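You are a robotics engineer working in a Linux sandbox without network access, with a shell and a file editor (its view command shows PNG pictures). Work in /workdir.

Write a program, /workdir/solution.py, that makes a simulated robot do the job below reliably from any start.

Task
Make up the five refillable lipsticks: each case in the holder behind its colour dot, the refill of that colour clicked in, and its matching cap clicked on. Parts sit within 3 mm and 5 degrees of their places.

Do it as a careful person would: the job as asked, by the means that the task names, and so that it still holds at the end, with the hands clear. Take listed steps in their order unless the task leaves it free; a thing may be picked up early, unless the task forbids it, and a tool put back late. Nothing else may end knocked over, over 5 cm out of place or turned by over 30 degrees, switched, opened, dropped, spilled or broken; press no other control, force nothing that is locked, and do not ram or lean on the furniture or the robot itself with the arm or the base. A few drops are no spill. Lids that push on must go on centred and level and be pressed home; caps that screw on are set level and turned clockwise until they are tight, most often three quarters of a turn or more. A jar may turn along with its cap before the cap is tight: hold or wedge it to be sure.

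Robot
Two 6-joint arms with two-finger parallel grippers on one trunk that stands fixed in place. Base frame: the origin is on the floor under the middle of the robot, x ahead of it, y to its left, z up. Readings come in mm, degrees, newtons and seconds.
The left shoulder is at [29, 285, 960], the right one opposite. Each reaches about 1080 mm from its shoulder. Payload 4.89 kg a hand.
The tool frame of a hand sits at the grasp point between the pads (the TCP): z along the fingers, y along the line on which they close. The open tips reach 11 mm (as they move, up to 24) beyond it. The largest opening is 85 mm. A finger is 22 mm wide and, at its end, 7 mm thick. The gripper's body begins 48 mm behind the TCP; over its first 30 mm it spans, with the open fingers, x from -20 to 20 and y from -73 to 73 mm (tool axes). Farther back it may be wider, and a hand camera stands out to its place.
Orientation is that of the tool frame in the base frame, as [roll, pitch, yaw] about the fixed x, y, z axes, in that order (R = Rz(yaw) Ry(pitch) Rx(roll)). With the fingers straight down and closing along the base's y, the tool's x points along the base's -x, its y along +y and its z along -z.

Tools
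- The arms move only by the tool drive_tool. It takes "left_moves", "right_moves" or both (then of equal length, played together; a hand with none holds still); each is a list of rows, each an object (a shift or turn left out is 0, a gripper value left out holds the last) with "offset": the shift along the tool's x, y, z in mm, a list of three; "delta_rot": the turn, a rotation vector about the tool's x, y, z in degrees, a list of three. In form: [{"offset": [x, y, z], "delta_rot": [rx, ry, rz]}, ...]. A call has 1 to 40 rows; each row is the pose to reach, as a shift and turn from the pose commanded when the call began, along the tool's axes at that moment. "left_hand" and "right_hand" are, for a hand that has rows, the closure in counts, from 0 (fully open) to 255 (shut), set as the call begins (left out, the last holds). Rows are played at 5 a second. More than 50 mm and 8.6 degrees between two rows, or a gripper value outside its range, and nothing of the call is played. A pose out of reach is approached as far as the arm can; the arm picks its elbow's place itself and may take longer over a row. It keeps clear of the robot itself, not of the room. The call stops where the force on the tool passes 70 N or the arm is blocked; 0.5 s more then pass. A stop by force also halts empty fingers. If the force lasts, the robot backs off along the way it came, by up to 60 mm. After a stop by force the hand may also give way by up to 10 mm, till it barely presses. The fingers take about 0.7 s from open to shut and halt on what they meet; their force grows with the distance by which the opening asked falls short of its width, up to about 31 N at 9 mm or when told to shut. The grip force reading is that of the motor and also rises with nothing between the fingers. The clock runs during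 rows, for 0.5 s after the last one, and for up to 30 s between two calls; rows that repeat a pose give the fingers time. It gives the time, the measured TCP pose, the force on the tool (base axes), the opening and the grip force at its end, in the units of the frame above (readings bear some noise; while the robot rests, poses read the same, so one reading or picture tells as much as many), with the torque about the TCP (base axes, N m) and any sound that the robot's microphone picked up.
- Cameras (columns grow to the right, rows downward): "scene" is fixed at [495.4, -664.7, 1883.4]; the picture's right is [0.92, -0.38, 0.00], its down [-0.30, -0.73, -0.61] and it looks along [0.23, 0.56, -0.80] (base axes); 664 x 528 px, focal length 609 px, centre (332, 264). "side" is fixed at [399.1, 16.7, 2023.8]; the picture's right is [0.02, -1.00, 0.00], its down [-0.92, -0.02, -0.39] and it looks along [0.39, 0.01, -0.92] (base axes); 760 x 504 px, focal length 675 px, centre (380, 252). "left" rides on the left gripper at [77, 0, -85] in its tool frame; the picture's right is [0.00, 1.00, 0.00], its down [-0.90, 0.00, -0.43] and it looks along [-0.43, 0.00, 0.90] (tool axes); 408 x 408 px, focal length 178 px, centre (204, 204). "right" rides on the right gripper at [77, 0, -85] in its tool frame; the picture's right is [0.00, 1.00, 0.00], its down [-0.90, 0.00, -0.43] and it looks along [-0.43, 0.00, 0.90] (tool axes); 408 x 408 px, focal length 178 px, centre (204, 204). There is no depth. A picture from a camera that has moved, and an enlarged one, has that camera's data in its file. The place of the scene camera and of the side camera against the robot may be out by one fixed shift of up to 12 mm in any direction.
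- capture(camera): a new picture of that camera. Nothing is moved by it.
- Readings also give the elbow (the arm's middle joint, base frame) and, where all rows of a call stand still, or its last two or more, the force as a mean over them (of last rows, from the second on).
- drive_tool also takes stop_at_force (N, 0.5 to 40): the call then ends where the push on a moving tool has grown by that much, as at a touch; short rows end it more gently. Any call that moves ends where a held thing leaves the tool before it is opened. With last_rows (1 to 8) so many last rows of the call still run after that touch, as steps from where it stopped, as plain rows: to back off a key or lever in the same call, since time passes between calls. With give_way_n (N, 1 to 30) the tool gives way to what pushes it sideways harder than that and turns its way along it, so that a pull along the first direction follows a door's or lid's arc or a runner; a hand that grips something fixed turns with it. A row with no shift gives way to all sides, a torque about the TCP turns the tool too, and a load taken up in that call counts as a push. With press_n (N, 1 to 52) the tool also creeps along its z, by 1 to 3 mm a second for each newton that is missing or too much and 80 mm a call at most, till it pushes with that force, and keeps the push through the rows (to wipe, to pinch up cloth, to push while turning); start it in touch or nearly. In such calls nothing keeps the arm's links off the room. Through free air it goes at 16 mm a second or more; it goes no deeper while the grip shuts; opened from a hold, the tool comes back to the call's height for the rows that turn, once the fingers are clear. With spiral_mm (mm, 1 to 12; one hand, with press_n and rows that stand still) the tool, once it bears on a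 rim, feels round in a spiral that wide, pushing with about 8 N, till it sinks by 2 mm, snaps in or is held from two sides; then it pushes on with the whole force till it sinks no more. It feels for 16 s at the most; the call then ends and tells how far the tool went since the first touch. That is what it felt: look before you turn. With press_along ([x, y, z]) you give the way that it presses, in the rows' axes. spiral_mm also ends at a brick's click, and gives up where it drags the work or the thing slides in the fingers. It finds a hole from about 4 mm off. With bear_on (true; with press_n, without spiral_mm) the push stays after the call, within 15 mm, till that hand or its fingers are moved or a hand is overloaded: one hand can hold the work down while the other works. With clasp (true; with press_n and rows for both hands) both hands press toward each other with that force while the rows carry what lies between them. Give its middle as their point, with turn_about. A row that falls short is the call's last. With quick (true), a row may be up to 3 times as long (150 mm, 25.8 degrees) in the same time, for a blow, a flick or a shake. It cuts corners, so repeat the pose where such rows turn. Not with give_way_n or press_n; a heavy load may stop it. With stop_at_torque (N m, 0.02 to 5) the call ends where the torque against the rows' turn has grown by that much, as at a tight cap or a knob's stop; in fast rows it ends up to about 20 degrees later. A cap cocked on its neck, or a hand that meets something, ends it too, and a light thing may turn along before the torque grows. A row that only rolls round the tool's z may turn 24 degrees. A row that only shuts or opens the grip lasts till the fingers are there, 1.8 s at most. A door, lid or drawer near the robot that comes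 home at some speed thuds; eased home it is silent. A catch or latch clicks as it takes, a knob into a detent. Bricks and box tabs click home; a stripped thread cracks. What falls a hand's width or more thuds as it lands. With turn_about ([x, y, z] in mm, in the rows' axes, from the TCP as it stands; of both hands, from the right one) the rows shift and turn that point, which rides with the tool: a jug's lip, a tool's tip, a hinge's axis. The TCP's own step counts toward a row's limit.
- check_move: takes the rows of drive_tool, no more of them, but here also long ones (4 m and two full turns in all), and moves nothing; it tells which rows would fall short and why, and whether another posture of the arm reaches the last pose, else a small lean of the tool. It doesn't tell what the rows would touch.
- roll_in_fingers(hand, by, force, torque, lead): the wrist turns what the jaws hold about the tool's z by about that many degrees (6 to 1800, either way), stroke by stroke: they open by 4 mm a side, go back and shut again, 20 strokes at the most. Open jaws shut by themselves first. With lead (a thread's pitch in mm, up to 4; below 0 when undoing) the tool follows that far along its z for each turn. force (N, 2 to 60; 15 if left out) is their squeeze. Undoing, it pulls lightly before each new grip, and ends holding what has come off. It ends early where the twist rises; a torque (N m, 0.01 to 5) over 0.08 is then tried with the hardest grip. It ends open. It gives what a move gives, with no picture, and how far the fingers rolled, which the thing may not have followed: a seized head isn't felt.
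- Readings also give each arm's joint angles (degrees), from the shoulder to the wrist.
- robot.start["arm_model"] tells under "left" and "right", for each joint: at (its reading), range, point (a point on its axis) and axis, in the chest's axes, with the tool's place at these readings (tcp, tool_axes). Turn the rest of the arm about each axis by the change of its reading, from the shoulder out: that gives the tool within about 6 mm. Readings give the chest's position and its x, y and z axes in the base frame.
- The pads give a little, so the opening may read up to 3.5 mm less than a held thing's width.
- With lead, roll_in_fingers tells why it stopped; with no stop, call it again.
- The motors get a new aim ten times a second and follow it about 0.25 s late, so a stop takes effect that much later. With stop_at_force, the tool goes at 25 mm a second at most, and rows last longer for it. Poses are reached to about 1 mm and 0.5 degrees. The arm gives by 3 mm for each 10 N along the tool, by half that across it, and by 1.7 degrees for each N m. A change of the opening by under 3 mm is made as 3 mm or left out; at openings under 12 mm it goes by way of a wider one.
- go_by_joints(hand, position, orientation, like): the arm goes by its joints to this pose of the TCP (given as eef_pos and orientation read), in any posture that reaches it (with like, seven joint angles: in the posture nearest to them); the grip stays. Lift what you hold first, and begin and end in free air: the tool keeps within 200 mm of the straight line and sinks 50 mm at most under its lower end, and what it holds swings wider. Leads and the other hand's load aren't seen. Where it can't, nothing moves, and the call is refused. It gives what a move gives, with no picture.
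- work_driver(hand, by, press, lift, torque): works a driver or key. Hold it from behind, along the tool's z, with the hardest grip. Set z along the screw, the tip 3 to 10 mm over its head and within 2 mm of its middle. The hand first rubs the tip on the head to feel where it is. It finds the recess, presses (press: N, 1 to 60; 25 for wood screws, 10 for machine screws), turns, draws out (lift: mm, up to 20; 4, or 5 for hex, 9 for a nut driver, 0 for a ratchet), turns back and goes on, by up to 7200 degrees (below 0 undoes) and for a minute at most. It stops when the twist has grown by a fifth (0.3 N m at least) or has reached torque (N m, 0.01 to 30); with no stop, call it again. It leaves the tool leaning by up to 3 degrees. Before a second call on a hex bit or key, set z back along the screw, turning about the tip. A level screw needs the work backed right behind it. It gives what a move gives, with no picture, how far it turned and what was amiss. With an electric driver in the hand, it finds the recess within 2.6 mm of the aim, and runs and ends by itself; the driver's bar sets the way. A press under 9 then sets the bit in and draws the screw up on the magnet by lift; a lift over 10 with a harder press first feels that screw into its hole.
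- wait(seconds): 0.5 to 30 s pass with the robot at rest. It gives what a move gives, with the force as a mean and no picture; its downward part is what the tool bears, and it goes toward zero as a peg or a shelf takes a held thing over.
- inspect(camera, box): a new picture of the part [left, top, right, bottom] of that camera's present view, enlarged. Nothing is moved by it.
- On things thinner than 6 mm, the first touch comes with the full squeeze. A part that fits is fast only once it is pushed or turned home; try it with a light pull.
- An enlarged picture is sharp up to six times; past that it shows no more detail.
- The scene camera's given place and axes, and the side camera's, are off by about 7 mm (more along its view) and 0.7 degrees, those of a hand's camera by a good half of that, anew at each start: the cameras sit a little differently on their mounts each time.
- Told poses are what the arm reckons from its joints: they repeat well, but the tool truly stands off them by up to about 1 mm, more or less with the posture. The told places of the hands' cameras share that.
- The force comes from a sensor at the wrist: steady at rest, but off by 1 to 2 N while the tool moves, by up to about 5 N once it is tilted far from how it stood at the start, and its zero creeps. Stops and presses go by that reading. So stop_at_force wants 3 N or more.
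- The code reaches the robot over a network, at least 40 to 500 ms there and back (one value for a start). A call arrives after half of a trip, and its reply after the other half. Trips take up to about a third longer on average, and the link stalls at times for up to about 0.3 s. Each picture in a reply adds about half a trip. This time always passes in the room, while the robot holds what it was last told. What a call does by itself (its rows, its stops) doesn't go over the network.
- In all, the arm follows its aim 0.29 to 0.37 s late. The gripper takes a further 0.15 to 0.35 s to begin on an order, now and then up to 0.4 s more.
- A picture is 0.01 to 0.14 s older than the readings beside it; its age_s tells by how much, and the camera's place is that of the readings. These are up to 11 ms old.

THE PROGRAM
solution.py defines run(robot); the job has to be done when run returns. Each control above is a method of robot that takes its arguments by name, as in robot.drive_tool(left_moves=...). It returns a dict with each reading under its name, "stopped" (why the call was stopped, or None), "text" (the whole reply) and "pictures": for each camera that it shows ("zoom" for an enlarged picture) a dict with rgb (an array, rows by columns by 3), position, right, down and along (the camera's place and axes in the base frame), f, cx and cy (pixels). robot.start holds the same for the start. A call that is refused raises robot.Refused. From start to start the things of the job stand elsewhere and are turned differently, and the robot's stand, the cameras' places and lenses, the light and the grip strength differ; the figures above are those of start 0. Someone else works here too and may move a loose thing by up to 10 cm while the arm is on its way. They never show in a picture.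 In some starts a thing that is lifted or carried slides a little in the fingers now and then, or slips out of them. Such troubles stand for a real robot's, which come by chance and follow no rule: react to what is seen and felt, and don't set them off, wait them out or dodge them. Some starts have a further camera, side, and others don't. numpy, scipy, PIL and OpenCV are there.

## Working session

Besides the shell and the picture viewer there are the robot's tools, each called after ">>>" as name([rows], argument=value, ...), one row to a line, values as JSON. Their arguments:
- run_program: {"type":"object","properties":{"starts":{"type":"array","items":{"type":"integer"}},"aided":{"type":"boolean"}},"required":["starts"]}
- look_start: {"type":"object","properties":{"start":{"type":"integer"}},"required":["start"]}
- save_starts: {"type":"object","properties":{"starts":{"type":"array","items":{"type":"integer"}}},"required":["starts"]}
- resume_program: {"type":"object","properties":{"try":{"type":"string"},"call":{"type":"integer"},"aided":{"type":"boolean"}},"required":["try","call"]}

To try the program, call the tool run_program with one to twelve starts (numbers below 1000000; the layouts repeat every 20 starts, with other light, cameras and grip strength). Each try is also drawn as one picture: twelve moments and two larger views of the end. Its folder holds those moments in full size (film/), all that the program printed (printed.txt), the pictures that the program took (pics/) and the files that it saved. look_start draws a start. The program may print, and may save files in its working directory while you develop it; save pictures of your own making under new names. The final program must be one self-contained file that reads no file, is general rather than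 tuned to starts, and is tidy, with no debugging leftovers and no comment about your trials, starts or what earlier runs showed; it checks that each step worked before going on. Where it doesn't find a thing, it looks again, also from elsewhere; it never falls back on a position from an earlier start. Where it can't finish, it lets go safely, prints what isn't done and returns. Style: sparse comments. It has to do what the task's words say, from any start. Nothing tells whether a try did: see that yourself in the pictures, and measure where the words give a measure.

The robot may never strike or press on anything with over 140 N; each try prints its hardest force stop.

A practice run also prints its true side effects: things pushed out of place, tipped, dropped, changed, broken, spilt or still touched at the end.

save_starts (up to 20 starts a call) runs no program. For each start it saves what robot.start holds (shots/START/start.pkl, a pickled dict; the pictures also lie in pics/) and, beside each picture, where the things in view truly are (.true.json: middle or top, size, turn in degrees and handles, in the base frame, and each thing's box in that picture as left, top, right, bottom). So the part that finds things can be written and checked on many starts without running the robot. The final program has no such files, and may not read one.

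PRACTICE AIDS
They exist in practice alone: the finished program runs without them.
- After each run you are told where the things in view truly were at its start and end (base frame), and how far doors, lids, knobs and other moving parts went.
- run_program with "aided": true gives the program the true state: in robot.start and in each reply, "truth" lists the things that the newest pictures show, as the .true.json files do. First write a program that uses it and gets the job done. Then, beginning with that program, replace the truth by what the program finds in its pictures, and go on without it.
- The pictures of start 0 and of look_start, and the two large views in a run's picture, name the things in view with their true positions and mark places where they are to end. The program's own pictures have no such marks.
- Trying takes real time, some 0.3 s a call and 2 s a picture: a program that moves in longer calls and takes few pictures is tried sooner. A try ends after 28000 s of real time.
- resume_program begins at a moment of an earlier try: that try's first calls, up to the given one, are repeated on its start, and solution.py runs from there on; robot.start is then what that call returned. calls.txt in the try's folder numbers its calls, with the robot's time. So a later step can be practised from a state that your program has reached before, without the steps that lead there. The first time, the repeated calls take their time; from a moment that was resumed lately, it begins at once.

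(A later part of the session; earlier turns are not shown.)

```bash
cd /workdir && ls && wc -l src/*.py && cat build.py && cat stub.py && cat src/a_base.py src/b_kit.py
```

```text
__pycache__
build.py
dbg.py
devlib.py
drops.py
edit.py
ex.py
lg.sh
lip.py
mont.py
noise.py
noise2.py
pics
replay.py
runs
shots
solution.py
src
start0
stub.py
sv.py
t1.py
t10.py
t11.py
t2.py
t3.py
t4.py
t5.py
t6.py
t7.py
t8.py
t9.py
tplan.py
v
  161 src/a_base.py
   50 src/b_kit.py
  243 src/c_view.py
  187 src/d_arm.py
  255 src/e_scene.py
  125 src/f_plan.py
  362 src/g_job.py
 1383 total
import glob
open('/workdir/lip.py','w').write(''.join(open(f).read() for f in sorted(glob.glob('/workdir/src/*.py'))))
import sys, pickle, time, traceback
sys.path.insert(0, '/workdir')
import numpy as np
import lip
np.set_printoptions(precision=2, suppress=True, linewidth=200)
LIMIT = 950
DROPS = 0  # per kind

class Rec:
    def __init__(self, robot):
        self._r = robot; self.Refused = robot.Refused; self.n = 0; self.t = 0; self.job = None; self.inhand = {}
        self.f = open('rec.pkl', 'wb'); self.log = open('dev.txt', 'w'); self.views = open('inhand.pkl', 'wb')
        self.rng = np.random.default_rng(int(robot.start['pictures']['scene']['rgb'].sum())); self.extra = 0
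        self.victims = [f'{c} {k}' for k in lip.KINDS for c in self.rng.permutation(list(lip.PALETTE))[:DROPS]]
        self.truth = {}; self.note(robot.start); self.t0 = robot.start['t']
        pickle.dump(('start', {}, robot.start), self.f)
        self.start = {k: v for k, v in robot.start.items() if k != 'truth'}
    def note(self, r):
        held = {f'{a.load.colour} lipstick {a.load.kind}': a for a in (self.job.arms if self.job else []) if a.load}
        self.inhand = {k: v for k, v in self.inhand.items() if k in held}
        for t in r.get('truth') or []:
            old = self.truth.get(t['name'])
            if t['name'] in held and held[t['name']].side + '_eef_pos' in r:
                s = held[t['name']].side
                T = lip.pose(lip.Rotation.from_euler('xyz', r[s + '_orientation'], degrees=True).as_matrix(), r[s + '_eef_pos'])
                p = lip.place(lip.inv(T), t['centre']); tl = abs(t.get('tilt', 0) - lip.tilt_of(T @ held[t['name']].hold))
                q = self.inhand.setdefault(t['name'], (p, tl))
                if np.linalg.norm(p - q[0]) > 2 or abs(tl - q[1]) > 2.5:
                    self.say('      TRUE SLIP', t['name'], (p - q[0]).round(1), 'tilt', t.get('tilt'), 'off', round(tl), t['centre']); self.inhand[t['name']] = p, tl
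            elif old and 'centre' in t and (np.abs(np.subtract(old['centre'], t['centre'])).max() > 2.5 or abs(old.get('tilt',0)-t.get('tilt',0)) > 2.5):
                self.say('      TRUE MOVED', t['name'], np.subtract(t['centre'], old['centre']), t['centre'], t.get('yaw'), t.get('tilt'))
            self.truth[t['name']] = t
    def say(self, *a):
        if a[0] == 'inhand':
            _, arm, v, part = a
            pickle.dump(dict(n=self.n, part=(part.kind, part.colour), hold=arm.hold, cast=arm.cast, gap=arm.gap, side=arm.side, truth=self.truth.get(f'{part.colour} lipstick {part.kind}'),
                             view=dict(raw=v.raw, f=v.f, centre=v.centre, camera=v.camera, told=v.told, tool=v.tool)), self.views); self.views.flush()
            return
        print(f'[{self.n} {self.t:.0f}s]', *[round(float(x), 2) if isinstance(x, (float, np.floating)) else x for x in a], file=self.log, flush=True)
    def drop(self, kw):
        arm = next((a for a in self.job.arms if a.load), None)
        rows = arm and kw.get(arm.side + '_moves')
        if not rows or len(kw) > 1 or np.linalg.norm(rows[-1]['offset'][:2]) < 60 or str(arm.load) not in self.victims: return None
        self.victims.remove(str(arm.load))
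        M = [lip.shift(*q['offset']) @ lip.turn(*q['delta_rot']) for q in rows]
        j = min(int(self.rng.integers(1, len(rows) + 2)), len(rows)); key = arm.side + '_moves'
        self._r.drive_tool(**{key: rows[:j]})
        rest = [lip.inv(M[j - 1]) @ T for T in (M + M[-1:] * 3)[j:j + 3]]
        self._r.drive_tool(**{key: [dict(offset=T[:3, 3].tolist(), delta_rot=lip.rotvec(T).tolist()) for T in rest], arm.side + '_hand': int(3 * (85 - arm.gap - 8))})
        self._r.wait(seconds=1)
        r = dict(self._r.drive_tool(**{key: [dict(offset=[0, 0, 0], delta_rot=[0, 0, 0])], arm.side + '_hand': 255})); r['stopped'] = 'injected drop'
        self.extra += 3; self.say('DROP', str(arm.load), j, len(rows), 'calls', self.n + self.extra)
        return r
    def __getattr__(self, name):
        def call(**kw):
            if self.t - self.t0 > LIMIT: raise TimeoutError('dev limit')
            self.n += 1
            r = self.drop(kw) if name == 'drive_tool' and DROPS else None
            r = r or getattr(self._r, name)(**kw)
            pickle.dump((name, kw, {k: v for k, v in r.items() if k != 'pictures' or name != 'drive_tool'}), self.f); self.f.flush()
            self.t = r.get('t', self.t)
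            if r.get('stopped') or r.get('heard'):
                why = str(r.get('stopped') or '')
                self.say('    ', name, 'touch' if 'as much as was asked' in why else why[:150], r.get('heard', ''))
            self.note(r)
            return {k: v for k, v in r.items() if k != 'truth'}
        return call

def run(robot):
    rec = Rec(robot)
    lip.trace = lambda *a: rec.say(*a) if a[0] not in ('views', 'dots') else None
    lip.print = lambda *a: (rec.say('PRINT', *a), print(*a))
    init = lip.Job.__init__
    def hook(self, robot):
        init(self, robot); rec.job = self
    lip.Job.__init__ = hook
    t = time.time()
    try:
        lip.run(rec)
    except Exception:
        rec.say(traceback.format_exc()); print(traceback.format_exc()[-300:])
    rec.say('END real', time.time() - t, 'cpu', time.process_time())
"""Makes up five refillable lipsticks: cases into the holder, refills into the cases, caps on.

Lengths are in mm and angles in degrees; a pose is a 4 x 4 matrix in the base frame.
A part's own frame has its origin in the middle of its foot and z along its axis.
"""
from contextlib import suppress
from functools import cache
from itertools import product

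import cv2
import numpy as np
from scipy.optimize import least_squares, linear_sum_assignment
from scipy.spatial.transform import Rotation

HANDS = ('left', 'right')
KINDS = ('case', 'refill', 'cap')
UP = np.array([0., 0., 1.])


class Retry(Exception):
    """A step did not work out; the scene has to be looked at again."""


def unit(v):
    return v / (np.linalg.norm(v, axis=-1, keepdims=True) + 1e-12)


def ramp(x, low, high):
    return np.clip((x - low) / (high - low), 0, 1)


def wrap(angle, period=360):
    return (angle + period / 2) % period - period / 2


def pose(rotation, position):
    T = np.eye(4)
    T[:3, :3], T[:3, 3] = rotation, position
    return T


def shift(x=0, y=0, z=0):
    return pose(np.eye(3), (x, y, z))


def turn(x=0, y=0, z=0):
    return pose(cv2.Rodrigues(np.radians([x, y, z]))[0], 0)


def inv(T):
    return pose(T[:3, :3].T, -T[:3, :3].T @ T[:3, 3])


def rotvec(T):
    return Rotation.from_matrix(T[:3, :3]).as_rotvec(degrees=True)


def place(T, points):
    return np.asarray(points, float) @ T[:3, :3].T + T[:3, 3]


def yaw_of(T):
    return np.degrees(np.arctan2(T[1, 0] - T[0, 1], T[0, 0] + T[1, 1]))


def tilt_of(T):
    return np.degrees(np.arccos(np.clip(T[2, 2], -1, 1)))


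def grid(*axes):
    return np.stack(np.meshgrid(*axes, indexing='ij'), -1).reshape(-1, len(axes))


def cells(low, high, step):
    n = max(1, round((high - low) / step))
    return low + (np.arange(n) + .5) * (high - low) / n


# Shapes

def square(half_x, half_y=None, x=0, y=0):
    return np.array([[1, -1], [1, 1], [-1, 1], [-1, -1]]) * [half_x, half_y or half_x] + [x, y]


def circle(radius, x=0, y=0, sides=20):
    a = np.arange(sides) * 2 * np.pi / sides
    return radius * np.c_[np.cos(a), np.sin(a)] + [x, y]


def sides_of(outline):
    for a, b in zip(outline, np.roll(outline, -1, 0)):
        length = np.linalg.norm(b - a)
        along = np.r_[b - a, 0] / length
        yield np.r_[a, 0], along, np.cross(along, UP), length


class Solid:
    """A convex prism, given by its corners and its bounding planes."""

    def __init__(self, corners, planes):
        self.corners, self.planes = corners, planes
        self.middle, self.low, self.high = corners.mean(0), corners.min(0), corners.max(0)

    @classmethod
    def prism(cls, outline, low, high):
        planes = [np.r_[out, -out @ start] for start, _, out, _ in sides_of(outline)]
        corners = [[x, y, z] for x, y in outline for z in (low, high)]
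        return cls(np.array(corners, float), np.array(planes + [[0, 0, 1, -high], [0, 0, -1, low]]))

    def at(self, T):
        return Solid(place(T, self.corners), self.planes @ inv(T))

    def distance(self, points):
        return (points @ self.planes[:, :3].T + self.planes[:, 3]).max(-1)


class Model:
    """A rigid thing: its solids, the edges that show in a picture and its painted skin."""

    def __init__(self, step):
        self.step, self.solids = step, []
        self.edges = np.zeros((0, 13))  # point, tangent, normals of both faces, 1 if only an outline
        self.skin = np.zeros((0, 7))  # point, normal, area
        self.paint = np.zeros(0, int)

    def loop(self, outline, z, normal, wall=False):
        for start, along, out, length in sides_of(outline):
            other = out if wall else normal
            self.edges = np.vstack([self.edges] + [
                np.r_[start + along * s + UP * z, along, other if normal is None else normal, other, 0]
                for s in cells(0, length, self.step / 2)])
        return self

    def coat(self, points, normal, area, paint):
        rows = np.c_[points, np.tile(np.r_[normal, area], (len(points), 1))]
        self.skin = np.vstack([self.skin, rows])
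        self.paint = np.r_[self.paint, [paint] * len(points)].astype(int)

    def patch(self, outline, z, normal, paint, holes=()):
        xs, ys = (cells(a, b, self.step) for a, b in zip(outline.min(0), outline.max(0)))
        points = grid(xs, ys, [z])
        keep = Solid.prism(outline, z - 1, z + 1).distance(points) < 0
        for hole in holes:
            keep &= Solid.prism(hole, z - 1, z + 1).distance(points) > 0
        self.coat(points[keep], normal, np.ptp(outline, axis=0).prod() / len(points), paint)
        return self

    def prism(self, outline, low, high, paint=None):
        self.solids.append(Solid.prism(outline, low, high))
        sides = list(sides_of(outline))
        for k, (start, along, out, length) in enumerate(sides):
            self.edges = np.vstack([self.edges] + [
                np.r_[start + UP * z, UP, out, sides[k - 1][2], len(sides) > 4]
                for z in cells(low, high, self.step / 2)])
            if paint is not None:
                sz = grid(cells(0, length, self.step), cells(low, high, self.step))
                self.coat(start + sz[:, :1] * along + sz[:, 1:] * UP, out, length * (high - low) / len(sz), paint)
        return self

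    def at(self, T):
        return [solid.at(T) for solid in self.solids]


# The kit

COLOUR, PLAIN, WOOD, GREY, DARK = range(5)
HALF = 11.4
LENGTH = {'case': 34, 'refill': 65, 'cap': 51}
WIDTH = {'case': 23, 'refill': 16, 'cap': 23}
HOLDER_HEIGHT, RACK_HEIGHT, BOARD_THICKNESS = 27, 18, 9
SEAT = {'case': -15, 'refill': -2.6, 'cap': 19.2}  # height of a fitted part's foot over the holder's top
POCKET_X, DOT_X, POCKET_Y = 6, -18.3, (92, 46, 0, -46, -92)
BOARD_OUTLINE, HOLDER_OUTLINE, RACK_OUTLINE = square(95, 400), square(29.8, 117.7), square(45, 115, y=-265)


def make_models():
    body, bore = square(HALF), circle(8.2)
    case = Model(4.5).prism(body, 0, 30.5, COLOUR).prism(body, 30.5, 34)
    case.loop(body, 0, -UP, True).loop(body, 30.5, None, True).loop(body, 34, UP, True).loop(bore, 34, UP)
    case.patch(body, 0, -UP, COLOUR).patch(body, 34, UP, PLAIN, [bore])

    cap = Model(4.5).prism(body, 0, 42).prism(body, 42, 51, COLOUR)
    cap.loop(body, 0, -UP, True).loop(body, 42, None, True).loop(body, 51, UP, True).patch(body, 51, UP, COLOUR)

    sleeve, bullet = circle(8), circle(6.1)
    refill = Model(4.5).prism(sleeve, 0, 35.8, COLOUR).prism(sleeve, 35.8, 44.8).prism(bullet, 45.5, 57, COLOUR)
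    refill.loop(sleeve, .3, -UP, True).loop(sleeve, 35.8, None, True).loop(sleeve, 44.8, None, True)
    refill.loop(bullet, 45.5, None, True).patch(sleeve, 0, -UP, COLOUR).patch(bullet, 59, UP, COLOUR)
    refill.solids.append(Solid.prism(circle(5.5), 57, 64))
    tip = Model(3).loop(bullet, 0, unit(np.array([-.5, 0, 1])), True).edges
    tip[:, [2, 5]] = .5 * tip[:, [0, 3]] + [59.1, 0]
    refill.edges = np.vstack([refill.edges, tip])

    holder = Model(4).prism(HOLDER_OUTLINE, -HOLDER_HEIGHT, 0)
    holder.edges = holder.edges[:0]
    holder.loop(HOLDER_OUTLINE, 0, UP)
    for y in POCKET_Y:
        dot = circle(7.5, DOT_X, y)
        holder.loop(dot, 0, UP).loop(square(12.1, x=POCKET_X, y=y), 0, UP)
        holder.patch(dot, 0, UP, COLOUR).patch(circle(11.5, DOT_X, y), 0, UP, GREY, [circle(8.5, DOT_X, y)])

    board = Model(16).prism(BOARD_OUTLINE, -BOARD_THICKNESS, 0).prism(RACK_OUTLINE, 0, RACK_HEIGHT)
    board.edges = board.edges[:0]
    board.loop(BOARD_OUTLINE, 0, UP).loop(RACK_OUTLINE, RACK_HEIGHT, UP)
    board.patch(BOARD_OUTLINE, 0, UP, WOOD, [HOLDER_OUTLINE, RACK_OUTLINE])
    board.patch(HOLDER_OUTLINE, HOLDER_HEIGHT, UP, GREY).patch(RACK_OUTLINE, RACK_HEIGHT, UP, DARK)
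    board.patch(square(125, 430), -BOARD_THICKNESS, UP, GREY, [BOARD_OUTLINE])
    return {'case': case, 'cap': cap, 'refill': refill, 'holder': holder, 'board': board}


MODELS = make_models()
```

```bash
cd /workdir && cat src/c_view.py src/d_arm.py
```

```text
# Seeing

WOOD_TINT = np.array([1.2, 1, .76])


def told_camera(picture):
    u, _, vt = np.linalg.svd(np.c_[picture['right'], picture['down'], picture['along']])
    return pose(u @ vt, picture['position'])


def grey_balance(rgb):
    pixels = rgb.reshape(-1, 3).astype(float)
    pixels = pixels[(pixels.min(1) > 40) & (pixels.max(1) < 250)]
    return np.median(pixels / pixels[:, 1:2], 0) if len(pixels) > 100 else np.ones(3)


def vivid(rgb):
    light = rgb.mean(-1, keepdims=True)
    return light + 3 * (rgb - light)


class View:
    """One picture, with a soft map for each paint and the depth of what is known to be in it."""

    def __init__(self, picture, cast, fix=np.eye(4)):
        self.told = told_camera(picture)
        self.camera = self.told @ fix
        self.f, self.centre = picture['f'], np.array([picture['cx'], picture['cy']]) - .5
        self.raw = picture['rgb']
        self.size = np.array(self.raw.shape[1::-1])
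        self.depth = np.full(self.raw.shape[:2], np.inf, np.float32)
        self.balance(cast)

    def balance(self, cast):
        self.rgb = cv2.GaussianBlur((self.raw / cast).astype(np.float32), (0, 0), .8)
        r, g, b = cv2.split(self.rgb)
        value = self.rgb.max(-1)
        redness, warmth = (r - 2 * g + b) / (value + 20), (r - b) / (value + 20)
        colour = np.maximum(ramp(redness, .04, .11), ramp(warmth, .34, .42) * ramp(redness, -.03, .01))
        grey = (1 - colour) * ramp(warmth, .24, .14)
        dark = (1 - colour) * ramp(value / np.percentile(value, 80), .7, .5)
        self.maps = np.stack([colour, 1 - colour, 1 - colour - grey, grey, dark])

    @property
    def eye(self):
        return self.camera[:3, 3]

    def project(self, points):
        local = (points - self.eye) @ self.camera[:3, :3]
        depth = np.maximum(local[..., 2], 1e-3)
        return self.centre + self.f * local[..., :2] / depth[..., None], depth

    def rays(self, pixels):
        flat = (pixels - self.centre) / self.f
        return np.concatenate([flat, np.ones_like(flat[..., :1])], -1) @ self.camera[:3, :3].T

    def hit(self, pixels, z):
        rays = self.rays(pixels)
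        return self.eye + rays * (z - self.eye[2]) / np.minimum(rays[..., 2:], -1e-3)

    def index(self, pixels):
        column, row = np.moveaxis(np.clip(np.rint(pixels), 0, self.size - 1).astype(int), -1, 0)
        return row, column

    def shows(self, pixels, depth, blockers=None):
        inside = ((pixels > 1) & (pixels < self.size - 2)).all(-1) & (depth > 1)
        return inside & (depth < (self.depth if blockers is None else blockers)[self.index(pixels)] + 4)

    def lines(self, directions, tolerance):
        """For each direction in space, how clearly an edge of that direction passes near each pixel."""
        du, dv = (cv2.Sobel(vivid(self.rgb), -1, *order, scale=.2) for order in ((1, 0), (0, 1)))
        uu, uv, vv = (du * du).sum(-1), (du * dv).sum(-1), (dv * dv).sum(-1)
        angle = np.arctan2(2 * uv, uu - vv) / 2
        slope = np.sqrt(np.hypot(2 * uv, uu - vv)) / (cv2.blur(self.rgb.mean(-1), (7, 7)) + 30)
        strength = slope ** 2 / (slope ** 2 + .1 ** 2) * (slope > .9 * cv2.dilate(slope, np.ones((3, 3), np.uint8)))
        rays = unit(self.rays(np.dstack(np.meshgrid(*map(np.arange, self.size)))))
        normals = unit(np.cross(rays, np.dstack([-np.sin(angle), np.cos(angle)]) @ self.camera[:3, :2].T))
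        askew = np.abs(normals @ directions.T) / np.sqrt(1.001 - (rays @ directions.T) ** 2)
        found = (strength[..., None] * ramp(askew, .42, .22)).astype(np.float32)
        width = 2 * max(round(tolerance) - 1, 0) + 1
        return cv2.GaussianBlur(cv2.dilate(found, np.ones((width, width), np.uint8)), (0, 0), tolerance / 2)

    def render(self, solids):
        """Depth picture of the solids, a little fattened."""
        small = np.full((self.size[::-1] + 1) // 2, np.inf, np.float32)
        for solid in solids:
            pixels = self.project(solid.corners)[0] / 2
            u0, v0 = np.clip(pixels.min(0), 0, small.shape[::-1]).astype(int)
            u1, v1 = np.clip(pixels.max(0) + 2, 0, small.shape[::-1]).astype(int)
            if u0 >= u1 or v0 >= v1:
                continue
            rays = self.rays(np.dstack(np.meshgrid(np.arange(u0, u1), np.arange(v0, v1))) * 2 + .5)
            slope = rays @ solid.planes[:, :3].T + 1e-9
            reach = -(solid.planes @ np.r_[self.eye, 1]) / slope
            enter, leave = np.where(slope < 0, reach, 0).max(-1), np.where(slope > 0, reach, np.inf).min(-1)
            small[v0:v1, u0:u1] = np.minimum(small[v0:v1, u0:u1], np.where(enter < leave, enter, np.inf))
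        full = cv2.resize(small, tuple(self.size.tolist()), interpolation=cv2.INTER_NEAREST)
        return cv2.erode(full, np.ones((3, 3), np.uint8))


def paint_score(views, model, poses, offsets=np.zeros((1, 3)), only=None):
    """For each pose and offset: the skin area (mm2) seen in its paint, and all the skin area seen."""
    good, seen = np.zeros((2, len(poses), len(offsets)))
    for k, T in enumerate(poses):
        points, normals = place(T, model.skin[:, :3]), model.skin[:, 3:6] @ T[:3, :3].T
        for view in views:
            area = model.skin[:, 6] * (unit(view.eye - points) * normals).sum(1)
            front = (area > 0) & (only is None or model.paint == only)
            pixels, depth = view.project(points[front] + offsets[:, None])
            weight = area[front] * view.shows(pixels, depth)
            good[k] += (weight * view.maps[(model.paint[front], *view.index(pixels))]).sum(1)
            seen[k] += weight.sum(1)
    return good, seen


def best_pose(views, model, poses, offsets):
    good, seen = paint_score(views, model, poses, offsets)
    score = 2 * good - seen
    k, j = np.unravel_index(score.argmax(), score.shape)
    return shift(*offsets[j]) @ poses[k], score[k, j], good[k, j] / (seen[k, j] + 1)


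def edge_evidence(view, model, T, reach):
    """Looks across each visible model edge; gives the offsets (mm) and strengths of what it finds."""
    points = place(T, model.edges[:, :3])
    along, first, second = (model.edges[:, k:k + 3] @ T[:3, :3].T for k in (3, 6, 9))
    ray = unit(points - view.eye)
    first, second = (first * ray).sum(1) < 0, (second * ray).sum(1) < 0
    across = np.cross(along, ray)
    pixels, depth = view.project(points)
    keep = np.where(model.edges[:, 12] > 0, first != second, first | second)
    keep &= view.shows(pixels, depth) & (np.linalg.norm(across, axis=1) > .3)
    points, along, across = points[keep], along[keep], unit(across[keep])
    if len(points) < 5:
        return None
    step = max(.6 * np.median(depth[keep]) / view.f, .15)
    count = int(reach / step) + 3
    offsets = np.arange(-count, count + 1) * step
    profile = 0
    for slide in (-2 * step, 0, 2 * step):
        pixels = view.project((points + slide * along)[:, None] + offsets[:, None] * across[:, None])[0]
        profile += cv2.remap(view.rgb, pixels.astype(np.float32), None, cv2.INTER_LINEAR, borderMode=cv2.BORDER_REPLICATE) / 3
    slope = np.linalg.norm(vivid(profile[:, 2:] - profile[:, :-2]), axis=-1) / (profile.mean((1, 2))[:, None] + 30)
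    before, here, after = slope[:, :-2], slope[:, 1:-1], slope[:, 2:]
    peak = (here > before) & (here >= after)
    found = offsets[2:-2] + step * np.where(peak, .5 * (before - after) / (before - 2 * here + after - 1e-9), 0)
    return points, across, found, peak * here ** 2 / (here ** 2 + .08 ** 2), step


def align(views, model, T, freedom, axes=np.eye(3)):
    """Fits the model's edges; freedom is the spread allowed for shifts and turns along the axes.

    Gives the pose and, for each visible bit of edge, how well the pictures bear it out."""
    pivot = place(T, np.mean([solid.middle for solid in model.solids], 0))
    freedom, start, motion, support = np.array(freedom, float), T, np.zeros(6), np.zeros(1)
    for span in (3, 1.5, 1):
        evidence = [e for e in (edge_evidence(view, model, T, span) for view in views) if e]
        if not evidence:
            break
        rows = [np.c_[across @ axes, np.radians(np.cross(points - pivot, across) @ axes)] * freedom
                for points, across, *_ in evidence]
        before = motion
        for spread in np.geomspace(span / 2, span / 5, 6):
            normal, target, shares = np.eye(6), np.zeros(6), []
            for J, (_, _, found, strength, step) in zip(rows, evidence):
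                sigma = max(spread, 1.2 * step)
                weight = strength * np.exp(-.5 * ((found - (J @ (motion - before))[:, None]) / sigma) ** 2)
                shares.append(weight.max(1))
                weight = weight / (weight.sum(1, keepdims=True) + .3) / (2 * sigma) ** 2
                normal += J.T @ (J * weight.sum(1, keepdims=True))
                target += J.T @ (weight * (found + (J @ before)[:, None])).sum(1)
            motion = np.linalg.solve(normal, target)
        move, spin = (motion * freedom).reshape(2, 3) @ axes.T
        T = shift(*(pivot + move)) @ turn(*spin) @ shift(*-pivot) @ start
        support = np.concatenate(shares)
    return T, support


class Sweep:
    """Edges and colour from all the views, gathered on level planes, to try a pose at every spot of an area."""

    STEP, RIM = 2, 18
    DIRECTIONS = np.vstack([np.c_[circle(1, sides=16)[:8], np.zeros(8)], UP])

    def __init__(self, views, centre, radius):
        self.count = int(2 * radius / self.STEP)
        axis = (np.arange(self.count + 2 * self.RIM) - self.RIM) * self.STEP - radius
        self.spots = np.dstack(np.meshgrid(axis + centre[0], axis + centre[1], 0, indexing='ij')).astype(np.float32)
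        self.layers, self.maps = {}, {}
        for view in views:
            lines = view.lines(self.DIRECTIONS, 1.5 * view.f / np.linalg.norm(view.eye - centre))
            self.maps[view] = np.dstack([lines - .25, view.maps[COLOUR] - .25]).astype(np.float32)

    def layer(self, level):
        if level not in self.layers:
            total = 0
            for view, maps in self.maps.items():
                pixels, depth = view.project(self.spots + UP * 3 * level)
                total = total + maps[view.index(pixels)] * view.shows(pixels, depth)[..., None]
            self.layers[level] = np.moveaxis(total, -1, 0).copy()
        return self.layers[level]

    def inner(self, plane, i=0, j=0):
        return plane[self.RIM + i:self.RIM + i + self.count, self.RIM + j:self.RIM + j + self.count]

    def score(self, model, T):
        edges, skin = model.edges[::2], model.skin[model.paint == COLOUR][::2]
        first, second = edges[:, 6:9] @ T[2, :3], edges[:, 9:12] @ T[2, :3]
        weights = np.where(edges[:, 12] > 0, .2 * (np.abs(first) < .5), .5 + .5 * np.clip(np.maximum(first, second), 0, 1))
        weights = np.r_[weights, .4 + .4 * skin[:, 3:6] @ T[2, :3]]
        channels = np.r_[np.abs(edges[:, 3:6] @ T[:3, :3].T @ self.DIRECTIONS.T).argmax(1), np.full(len(skin), -1)]
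        spots = np.rint(place(T, np.vstack([edges[:, :3], skin[:, :3]])) / [self.STEP, self.STEP, 3]).astype(int)
        total = np.zeros((self.count, self.count), np.float32)
        for (i, j, level), channel, weight in zip(spots, channels, weights):
            if weight > .1:
                total += self.inner(self.layer(level)[channel], i, j) * np.float32(weight)
        return total

    def peaks(self, model, poses, allowed, most):
        """The best fitting of the poses, shifted to where they fit."""
        scores = np.array([self.score(model, T) for T in poses])
        best = scores.max(0) * allowed
        i, j = np.nonzero((best > 0) & (best == cv2.dilate(best, np.ones((9, 9), np.uint8))))
        return [shift(*self.inner(self.spots)[a, b]) @ poses[scores[:, a, b].argmax()]
                for a, b in sorted(zip(i, j), key=lambda at: -best[at])[:most]]


def find_board(views):
    """Coarse pose of the kit's board: z up, x away from the robot, the rack on its -y side."""
    model, best = MODELS['board'], (None, 0, 0)
    sparse = Model(0)
    sparse.skin, sparse.paint = model.skin[::5], model.paint[::5]
    offsets = grid(np.arange(450, 1101, 25), np.arange(-400, 401, 25), [0])
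    for z in (700, 760, 820):
        found = best_pose(views, sparse, [shift(z=z) @ turn(z=a) for a in range(-40, 41, 8)], offsets)
        best = max(best, found, key=lambda b: b[1])
    T = best[0]
    for step in (16, 8, 4) if T is not None else ():
        near = np.arange(-2, 3) * step
        T, _, fill = best_pose(views, model, [T @ turn(z=a / 6) for a in near], grid(near, near, near))
    return T if T is not None and fill > .6 else None


# Moving

DOWN = np.diag([-1., 1, -1, 1])
SHUT, OPEN = 0, 85
TIP = 24  # how far the nearly shut fingers reach beyond the TCP


def upright_tool(yaw=0, lean=0):
    """Fingers down, the camera on the robot's side at yaw 0; a lean lifts the fingers away from that side."""
    return turn(z=yaw) @ turn(y=-lean) @ DOWN


def lean_of(tool):
    return tilt_of(tool @ DOWN)


def gripper_boxes(gap):
    """Boxes (low corner, high corner) in the tool frame; the first four are the slim ends of the fingers."""
    inner, tip = gap / 2, TIP + .3 - 13.3 * (gap / OPEN) ** 3
    boxes = []
    for half, near, far, top, end in ((11, 0, 7.5, -38, 0), (7.5, 7.5, 14, -40, -7), (15, -1, 31, -56, -39)):
        for side in (1, -1):
            ys = sorted([side * (inner + near), side * (inner + far)])
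            boxes.append(((-half, ys[0], tip + top), (half, ys[1], tip + end)))
    wide = 64 + gap / 7
    return boxes + [((-20, -wide, -100), (20, wide, -48)), ((-16, -wide + 12, -48), (16, wide - 12, tip - 56)),
                    ((-38, -38, -240), (38, 38, -100)), ((-56, -20, -124), (-30, 20, -80))]


@cache
def gripper_solids(gap):
    return [Solid.prism(square((b[0] - a[0]) / 2, (b[1] - a[1]) / 2, (a[0] + b[0]) / 2, (a[1] + b[1]) / 2), a[2], b[2])
            for k, (a, b) in enumerate(gripper_boxes(gap)) if k != 7]


@cache
def gripper_points(gap):
    clouds = []
    for k, (low, high) in enumerate(gripper_boxes(gap) + [((60, -22, -120), (102, 22, -76))]):
        step = 5.5 if k < 4 else 14
        cloud = grid(*(np.linspace(a, b, int(np.ceil(abs(b - a) / step)) + 1) for a, b in zip(low, high)))
        clouds.append(cloud[((cloud == low) | (cloud == high)).any(1)])
    return np.vstack(clouds)


class Arm:
    def __init__(self, robot, side):
        self.robot, self.side = robot, side
        start = robot.start
        model = start['arm_model'][side]
        chest = pose(np.transpose(start['chest axes']), start['chest position'])
        self.used = np.ptp(model['range'], axis=1) > 0
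        self.home, self.limits = np.array(model['at'])[self.used], np.array(model['range'])[self.used]
        self.points = place(chest, model['point'])[self.used]
        self.axes = unit(np.array(model['axis'])[self.used] @ chest[:3, :3].T)
        self.rest = chest @ pose(np.transpose(model['tool_axes']), model['tcp'])
        self.base = self.points[0]
        self.offset = np.eye(4)  # from this arm's own reckoning to the frame that both arms share
        self.heard = ''
        self.load = self.hold = None  # the part in the fingers and its pose in the tool frame
        self.read(start)
        self.picture = start['pictures'].get(side) or robot.capture(camera=side)['pictures'][side]
        self.mount = inv(self.tool) @ told_camera(self.picture)
        self.fix, self.cast = np.eye(4), grey_balance(self.picture['rgb'])
        self.parking = shift(self.base[0] + 420, self.base[1], self.base[2] + 80) @ DOWN

    def read(self, reply):
        rotation = Rotation.from_euler('xyz', reply[self.side + '_orientation'], degrees=True).as_matrix()
        self.reckoned = pose(rotation, reply[self.side + '_eef_pos'])
        self.gap = reply[self.side + '_finger_gap']
        self.joints = np.array(reply[self.side + '_joint angles'])[self.used]

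    @property
    def tool(self):
        return self.offset @ self.reckoned

    def forward(self, joints):
        T, points, axes = np.eye(4), [], []
        for point, axis, angle in zip(self.points, self.axes, np.radians(joints - self.home)):
            points.append(place(T, point))
            axes.append(T[:3, :3] @ axis)
            rotation = cv2.Rodrigues(axis * angle)[0]
            T = T @ pose(rotation, point - rotation @ point)
        return T @ self.rest, np.array(points), np.array(axes)

    def solve(self, tool, floor=-np.inf):
        """Joint angles for the pose, or None if it is near the arm's limits or puts the wrist near the floor."""
        joints = self.home.copy()
        if np.linalg.norm(place(tool, -200 * UP) - self.base) > 1050:
            return None
        for _ in range(25):
            now, points, axes = self.forward(joints)
            error = np.r_[tool[:3, 3] - now[:3, 3], 200 * np.radians(rotvec(tool @ inv(now)))]
            if np.linalg.norm(error) < .5:
                joints[-1] = wrap(joints[-1])
                free = (joints > self.limits[:, 0] + 14).all() and (joints < self.limits[:, 1] - 14).all()
                return joints if free and points[2:, 2].min() > floor + 95 else None
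            J = np.c_[np.cross(axes, now[:3, 3] - points), 200 * axes]
            step = np.degrees(np.linalg.solve(J @ J.T + 25 * np.eye(6), J @ error))
            joints = np.maximum(joints + step * min(1, 30 / np.abs(step).max()), [-360, -360, 8, -360, -360, -360])
        return None

    def line(self, start, end, step=40):
        """Poses along a straight way, with the wrist rolling the way that its joint allows."""
        yaws = [yaw_of(T @ DOWN) for T in (start, end)]
        tilts = [rotvec(T @ DOWN @ turn(z=-yaw)) for T, yaw in zip((start, end), yaws)]
        swing = wrap(yaws[1] - yaws[0])
        if abs(swing) > 15:
            a, b = self.solve(start), self.solve(end)
            if b is not None:
                rough = ((b - (self.joints if a is None else a)) * self.axes[:, 2])[[0, -1]].sum()
                swing = rough + wrap(swing - rough)
        way, tilt = end[:3, 3] - start[:3, 3], tilts[1] - tilts[0]
        count = int(max(np.linalg.norm(way) / step, (abs(swing) + np.linalg.norm(tilt)) / min(8, step / 4))) + 1
        return [shift(*(start[:3, 3] + s * way)) @ turn(*(tilts[0] + s * tilt)) @ turn(z=yaws[0] + s * swing) @ DOWN
                for s in np.arange(1, count + 1) / count]

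    def drive(self, poses, gap=None, **options):
        """Plays the poses; gives the reason if it was stopped."""
        if gap is not None:
            options[self.side + '_hand'] = 255 if gap == SHUT else int(np.clip(3 * (OPEN - gap), 0, 255))
        while poses:
            steps = [inv(self.tool) @ T for T in poses[:40]]
            count = next((k for k, T in enumerate(steps) if np.linalg.norm(rotvec(T)) > 160), len(steps))
            rows = [{'offset': T[:3, 3].round(3).tolist(), 'delta_rot': rotvec(T).round(3).tolist()} for T in steps[:count]]
            try:
                reply = self.robot.drive_tool(**{self.side + '_moves': rows}, **options)
            except self.robot.Refused as refusal:
                raise Retry(f'a move was refused: {refusal}')
            self.read(reply)
            self.heard += str(reply.get('heard', ''))
            if self.load and self.gap < 6:
                part, self.load = self.load, None
                part.lose(self.tool @ self.hold)
                raise Retry(f'the {part} left the fingers')
            if reply['stopped']:
                return reply['stopped']
            poses = poses[count:]
        return None

    def go(self, *targets, step=40, **options):
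        poses, last = [], self.tool
        for target in targets:
            poses += self.line(last, target, step) + [target]
            last = target
        return self.drive(poses, **options)

    def grip(self, gap):
        self.drive([self.tool], gap)

    def rise(self, height):
        if stopped := self.go(shift(z=height) @ self.tool):
            raise Retry(stopped)

    def lower(self, goal, force=5):
        """Goes gently to the goal or to a touch; gives how far above the goal it ended."""
        self.go(goal, step=2, stop_at_force=force)
        return (self.tool - goal)[2, 3]

    def press(self, force, rows=3, **options):
        along = self.tool[:3, :3].T @ -UP
        self.drive([self.tool] * rows, press_n=force, press_along=along.tolist(), **options)

    def view_pose(self, target, yaw, lean, slant, distance):
        """A pose that sees the target from that distance, slant degrees off the tool's z."""
        tool = upright_tool(yaw, lean)
        spot = (self.mount @ self.fix)[:3, 3] + place(turn(y=-slant), distance * UP)
        return shift(*(target - place(tool, spot))) @ tool

    def look(self, points):
        """A picture enlarged to the points."""
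        whole = View(self.picture, self.cast)
        whole.camera = self.tool @ self.mount @ self.fix
        pixels = np.clip(whole.project(np.asarray(points, float))[0], 0, whole.size)
        side = int(np.clip(np.ptp(pixels, axis=0).max(), whole.size.min() / 6, whole.size.min()))
        left, top = np.clip((pixels.min(0) + pixels.max(0) - side) / 2, 0, whole.size - side).astype(int).tolist()
        if side > .9 * whole.size.min():
            picture = self.robot.capture(camera=self.side)['pictures'][self.side]
        else:
            picture = self.robot.inspect(camera=self.side, box=[left, top, left + side, top + side])['pictures']['zoom']
        view = View(picture, self.cast)
        view.camera = self.offset @ view.told @ self.fix
        view.tool = self.offset @ view.told @ inv(self.mount)
        view.fingers = view.depth = view.render([solid.at(view.tool) for solid in gripper_solids(round(self.gap))])
        return view
```

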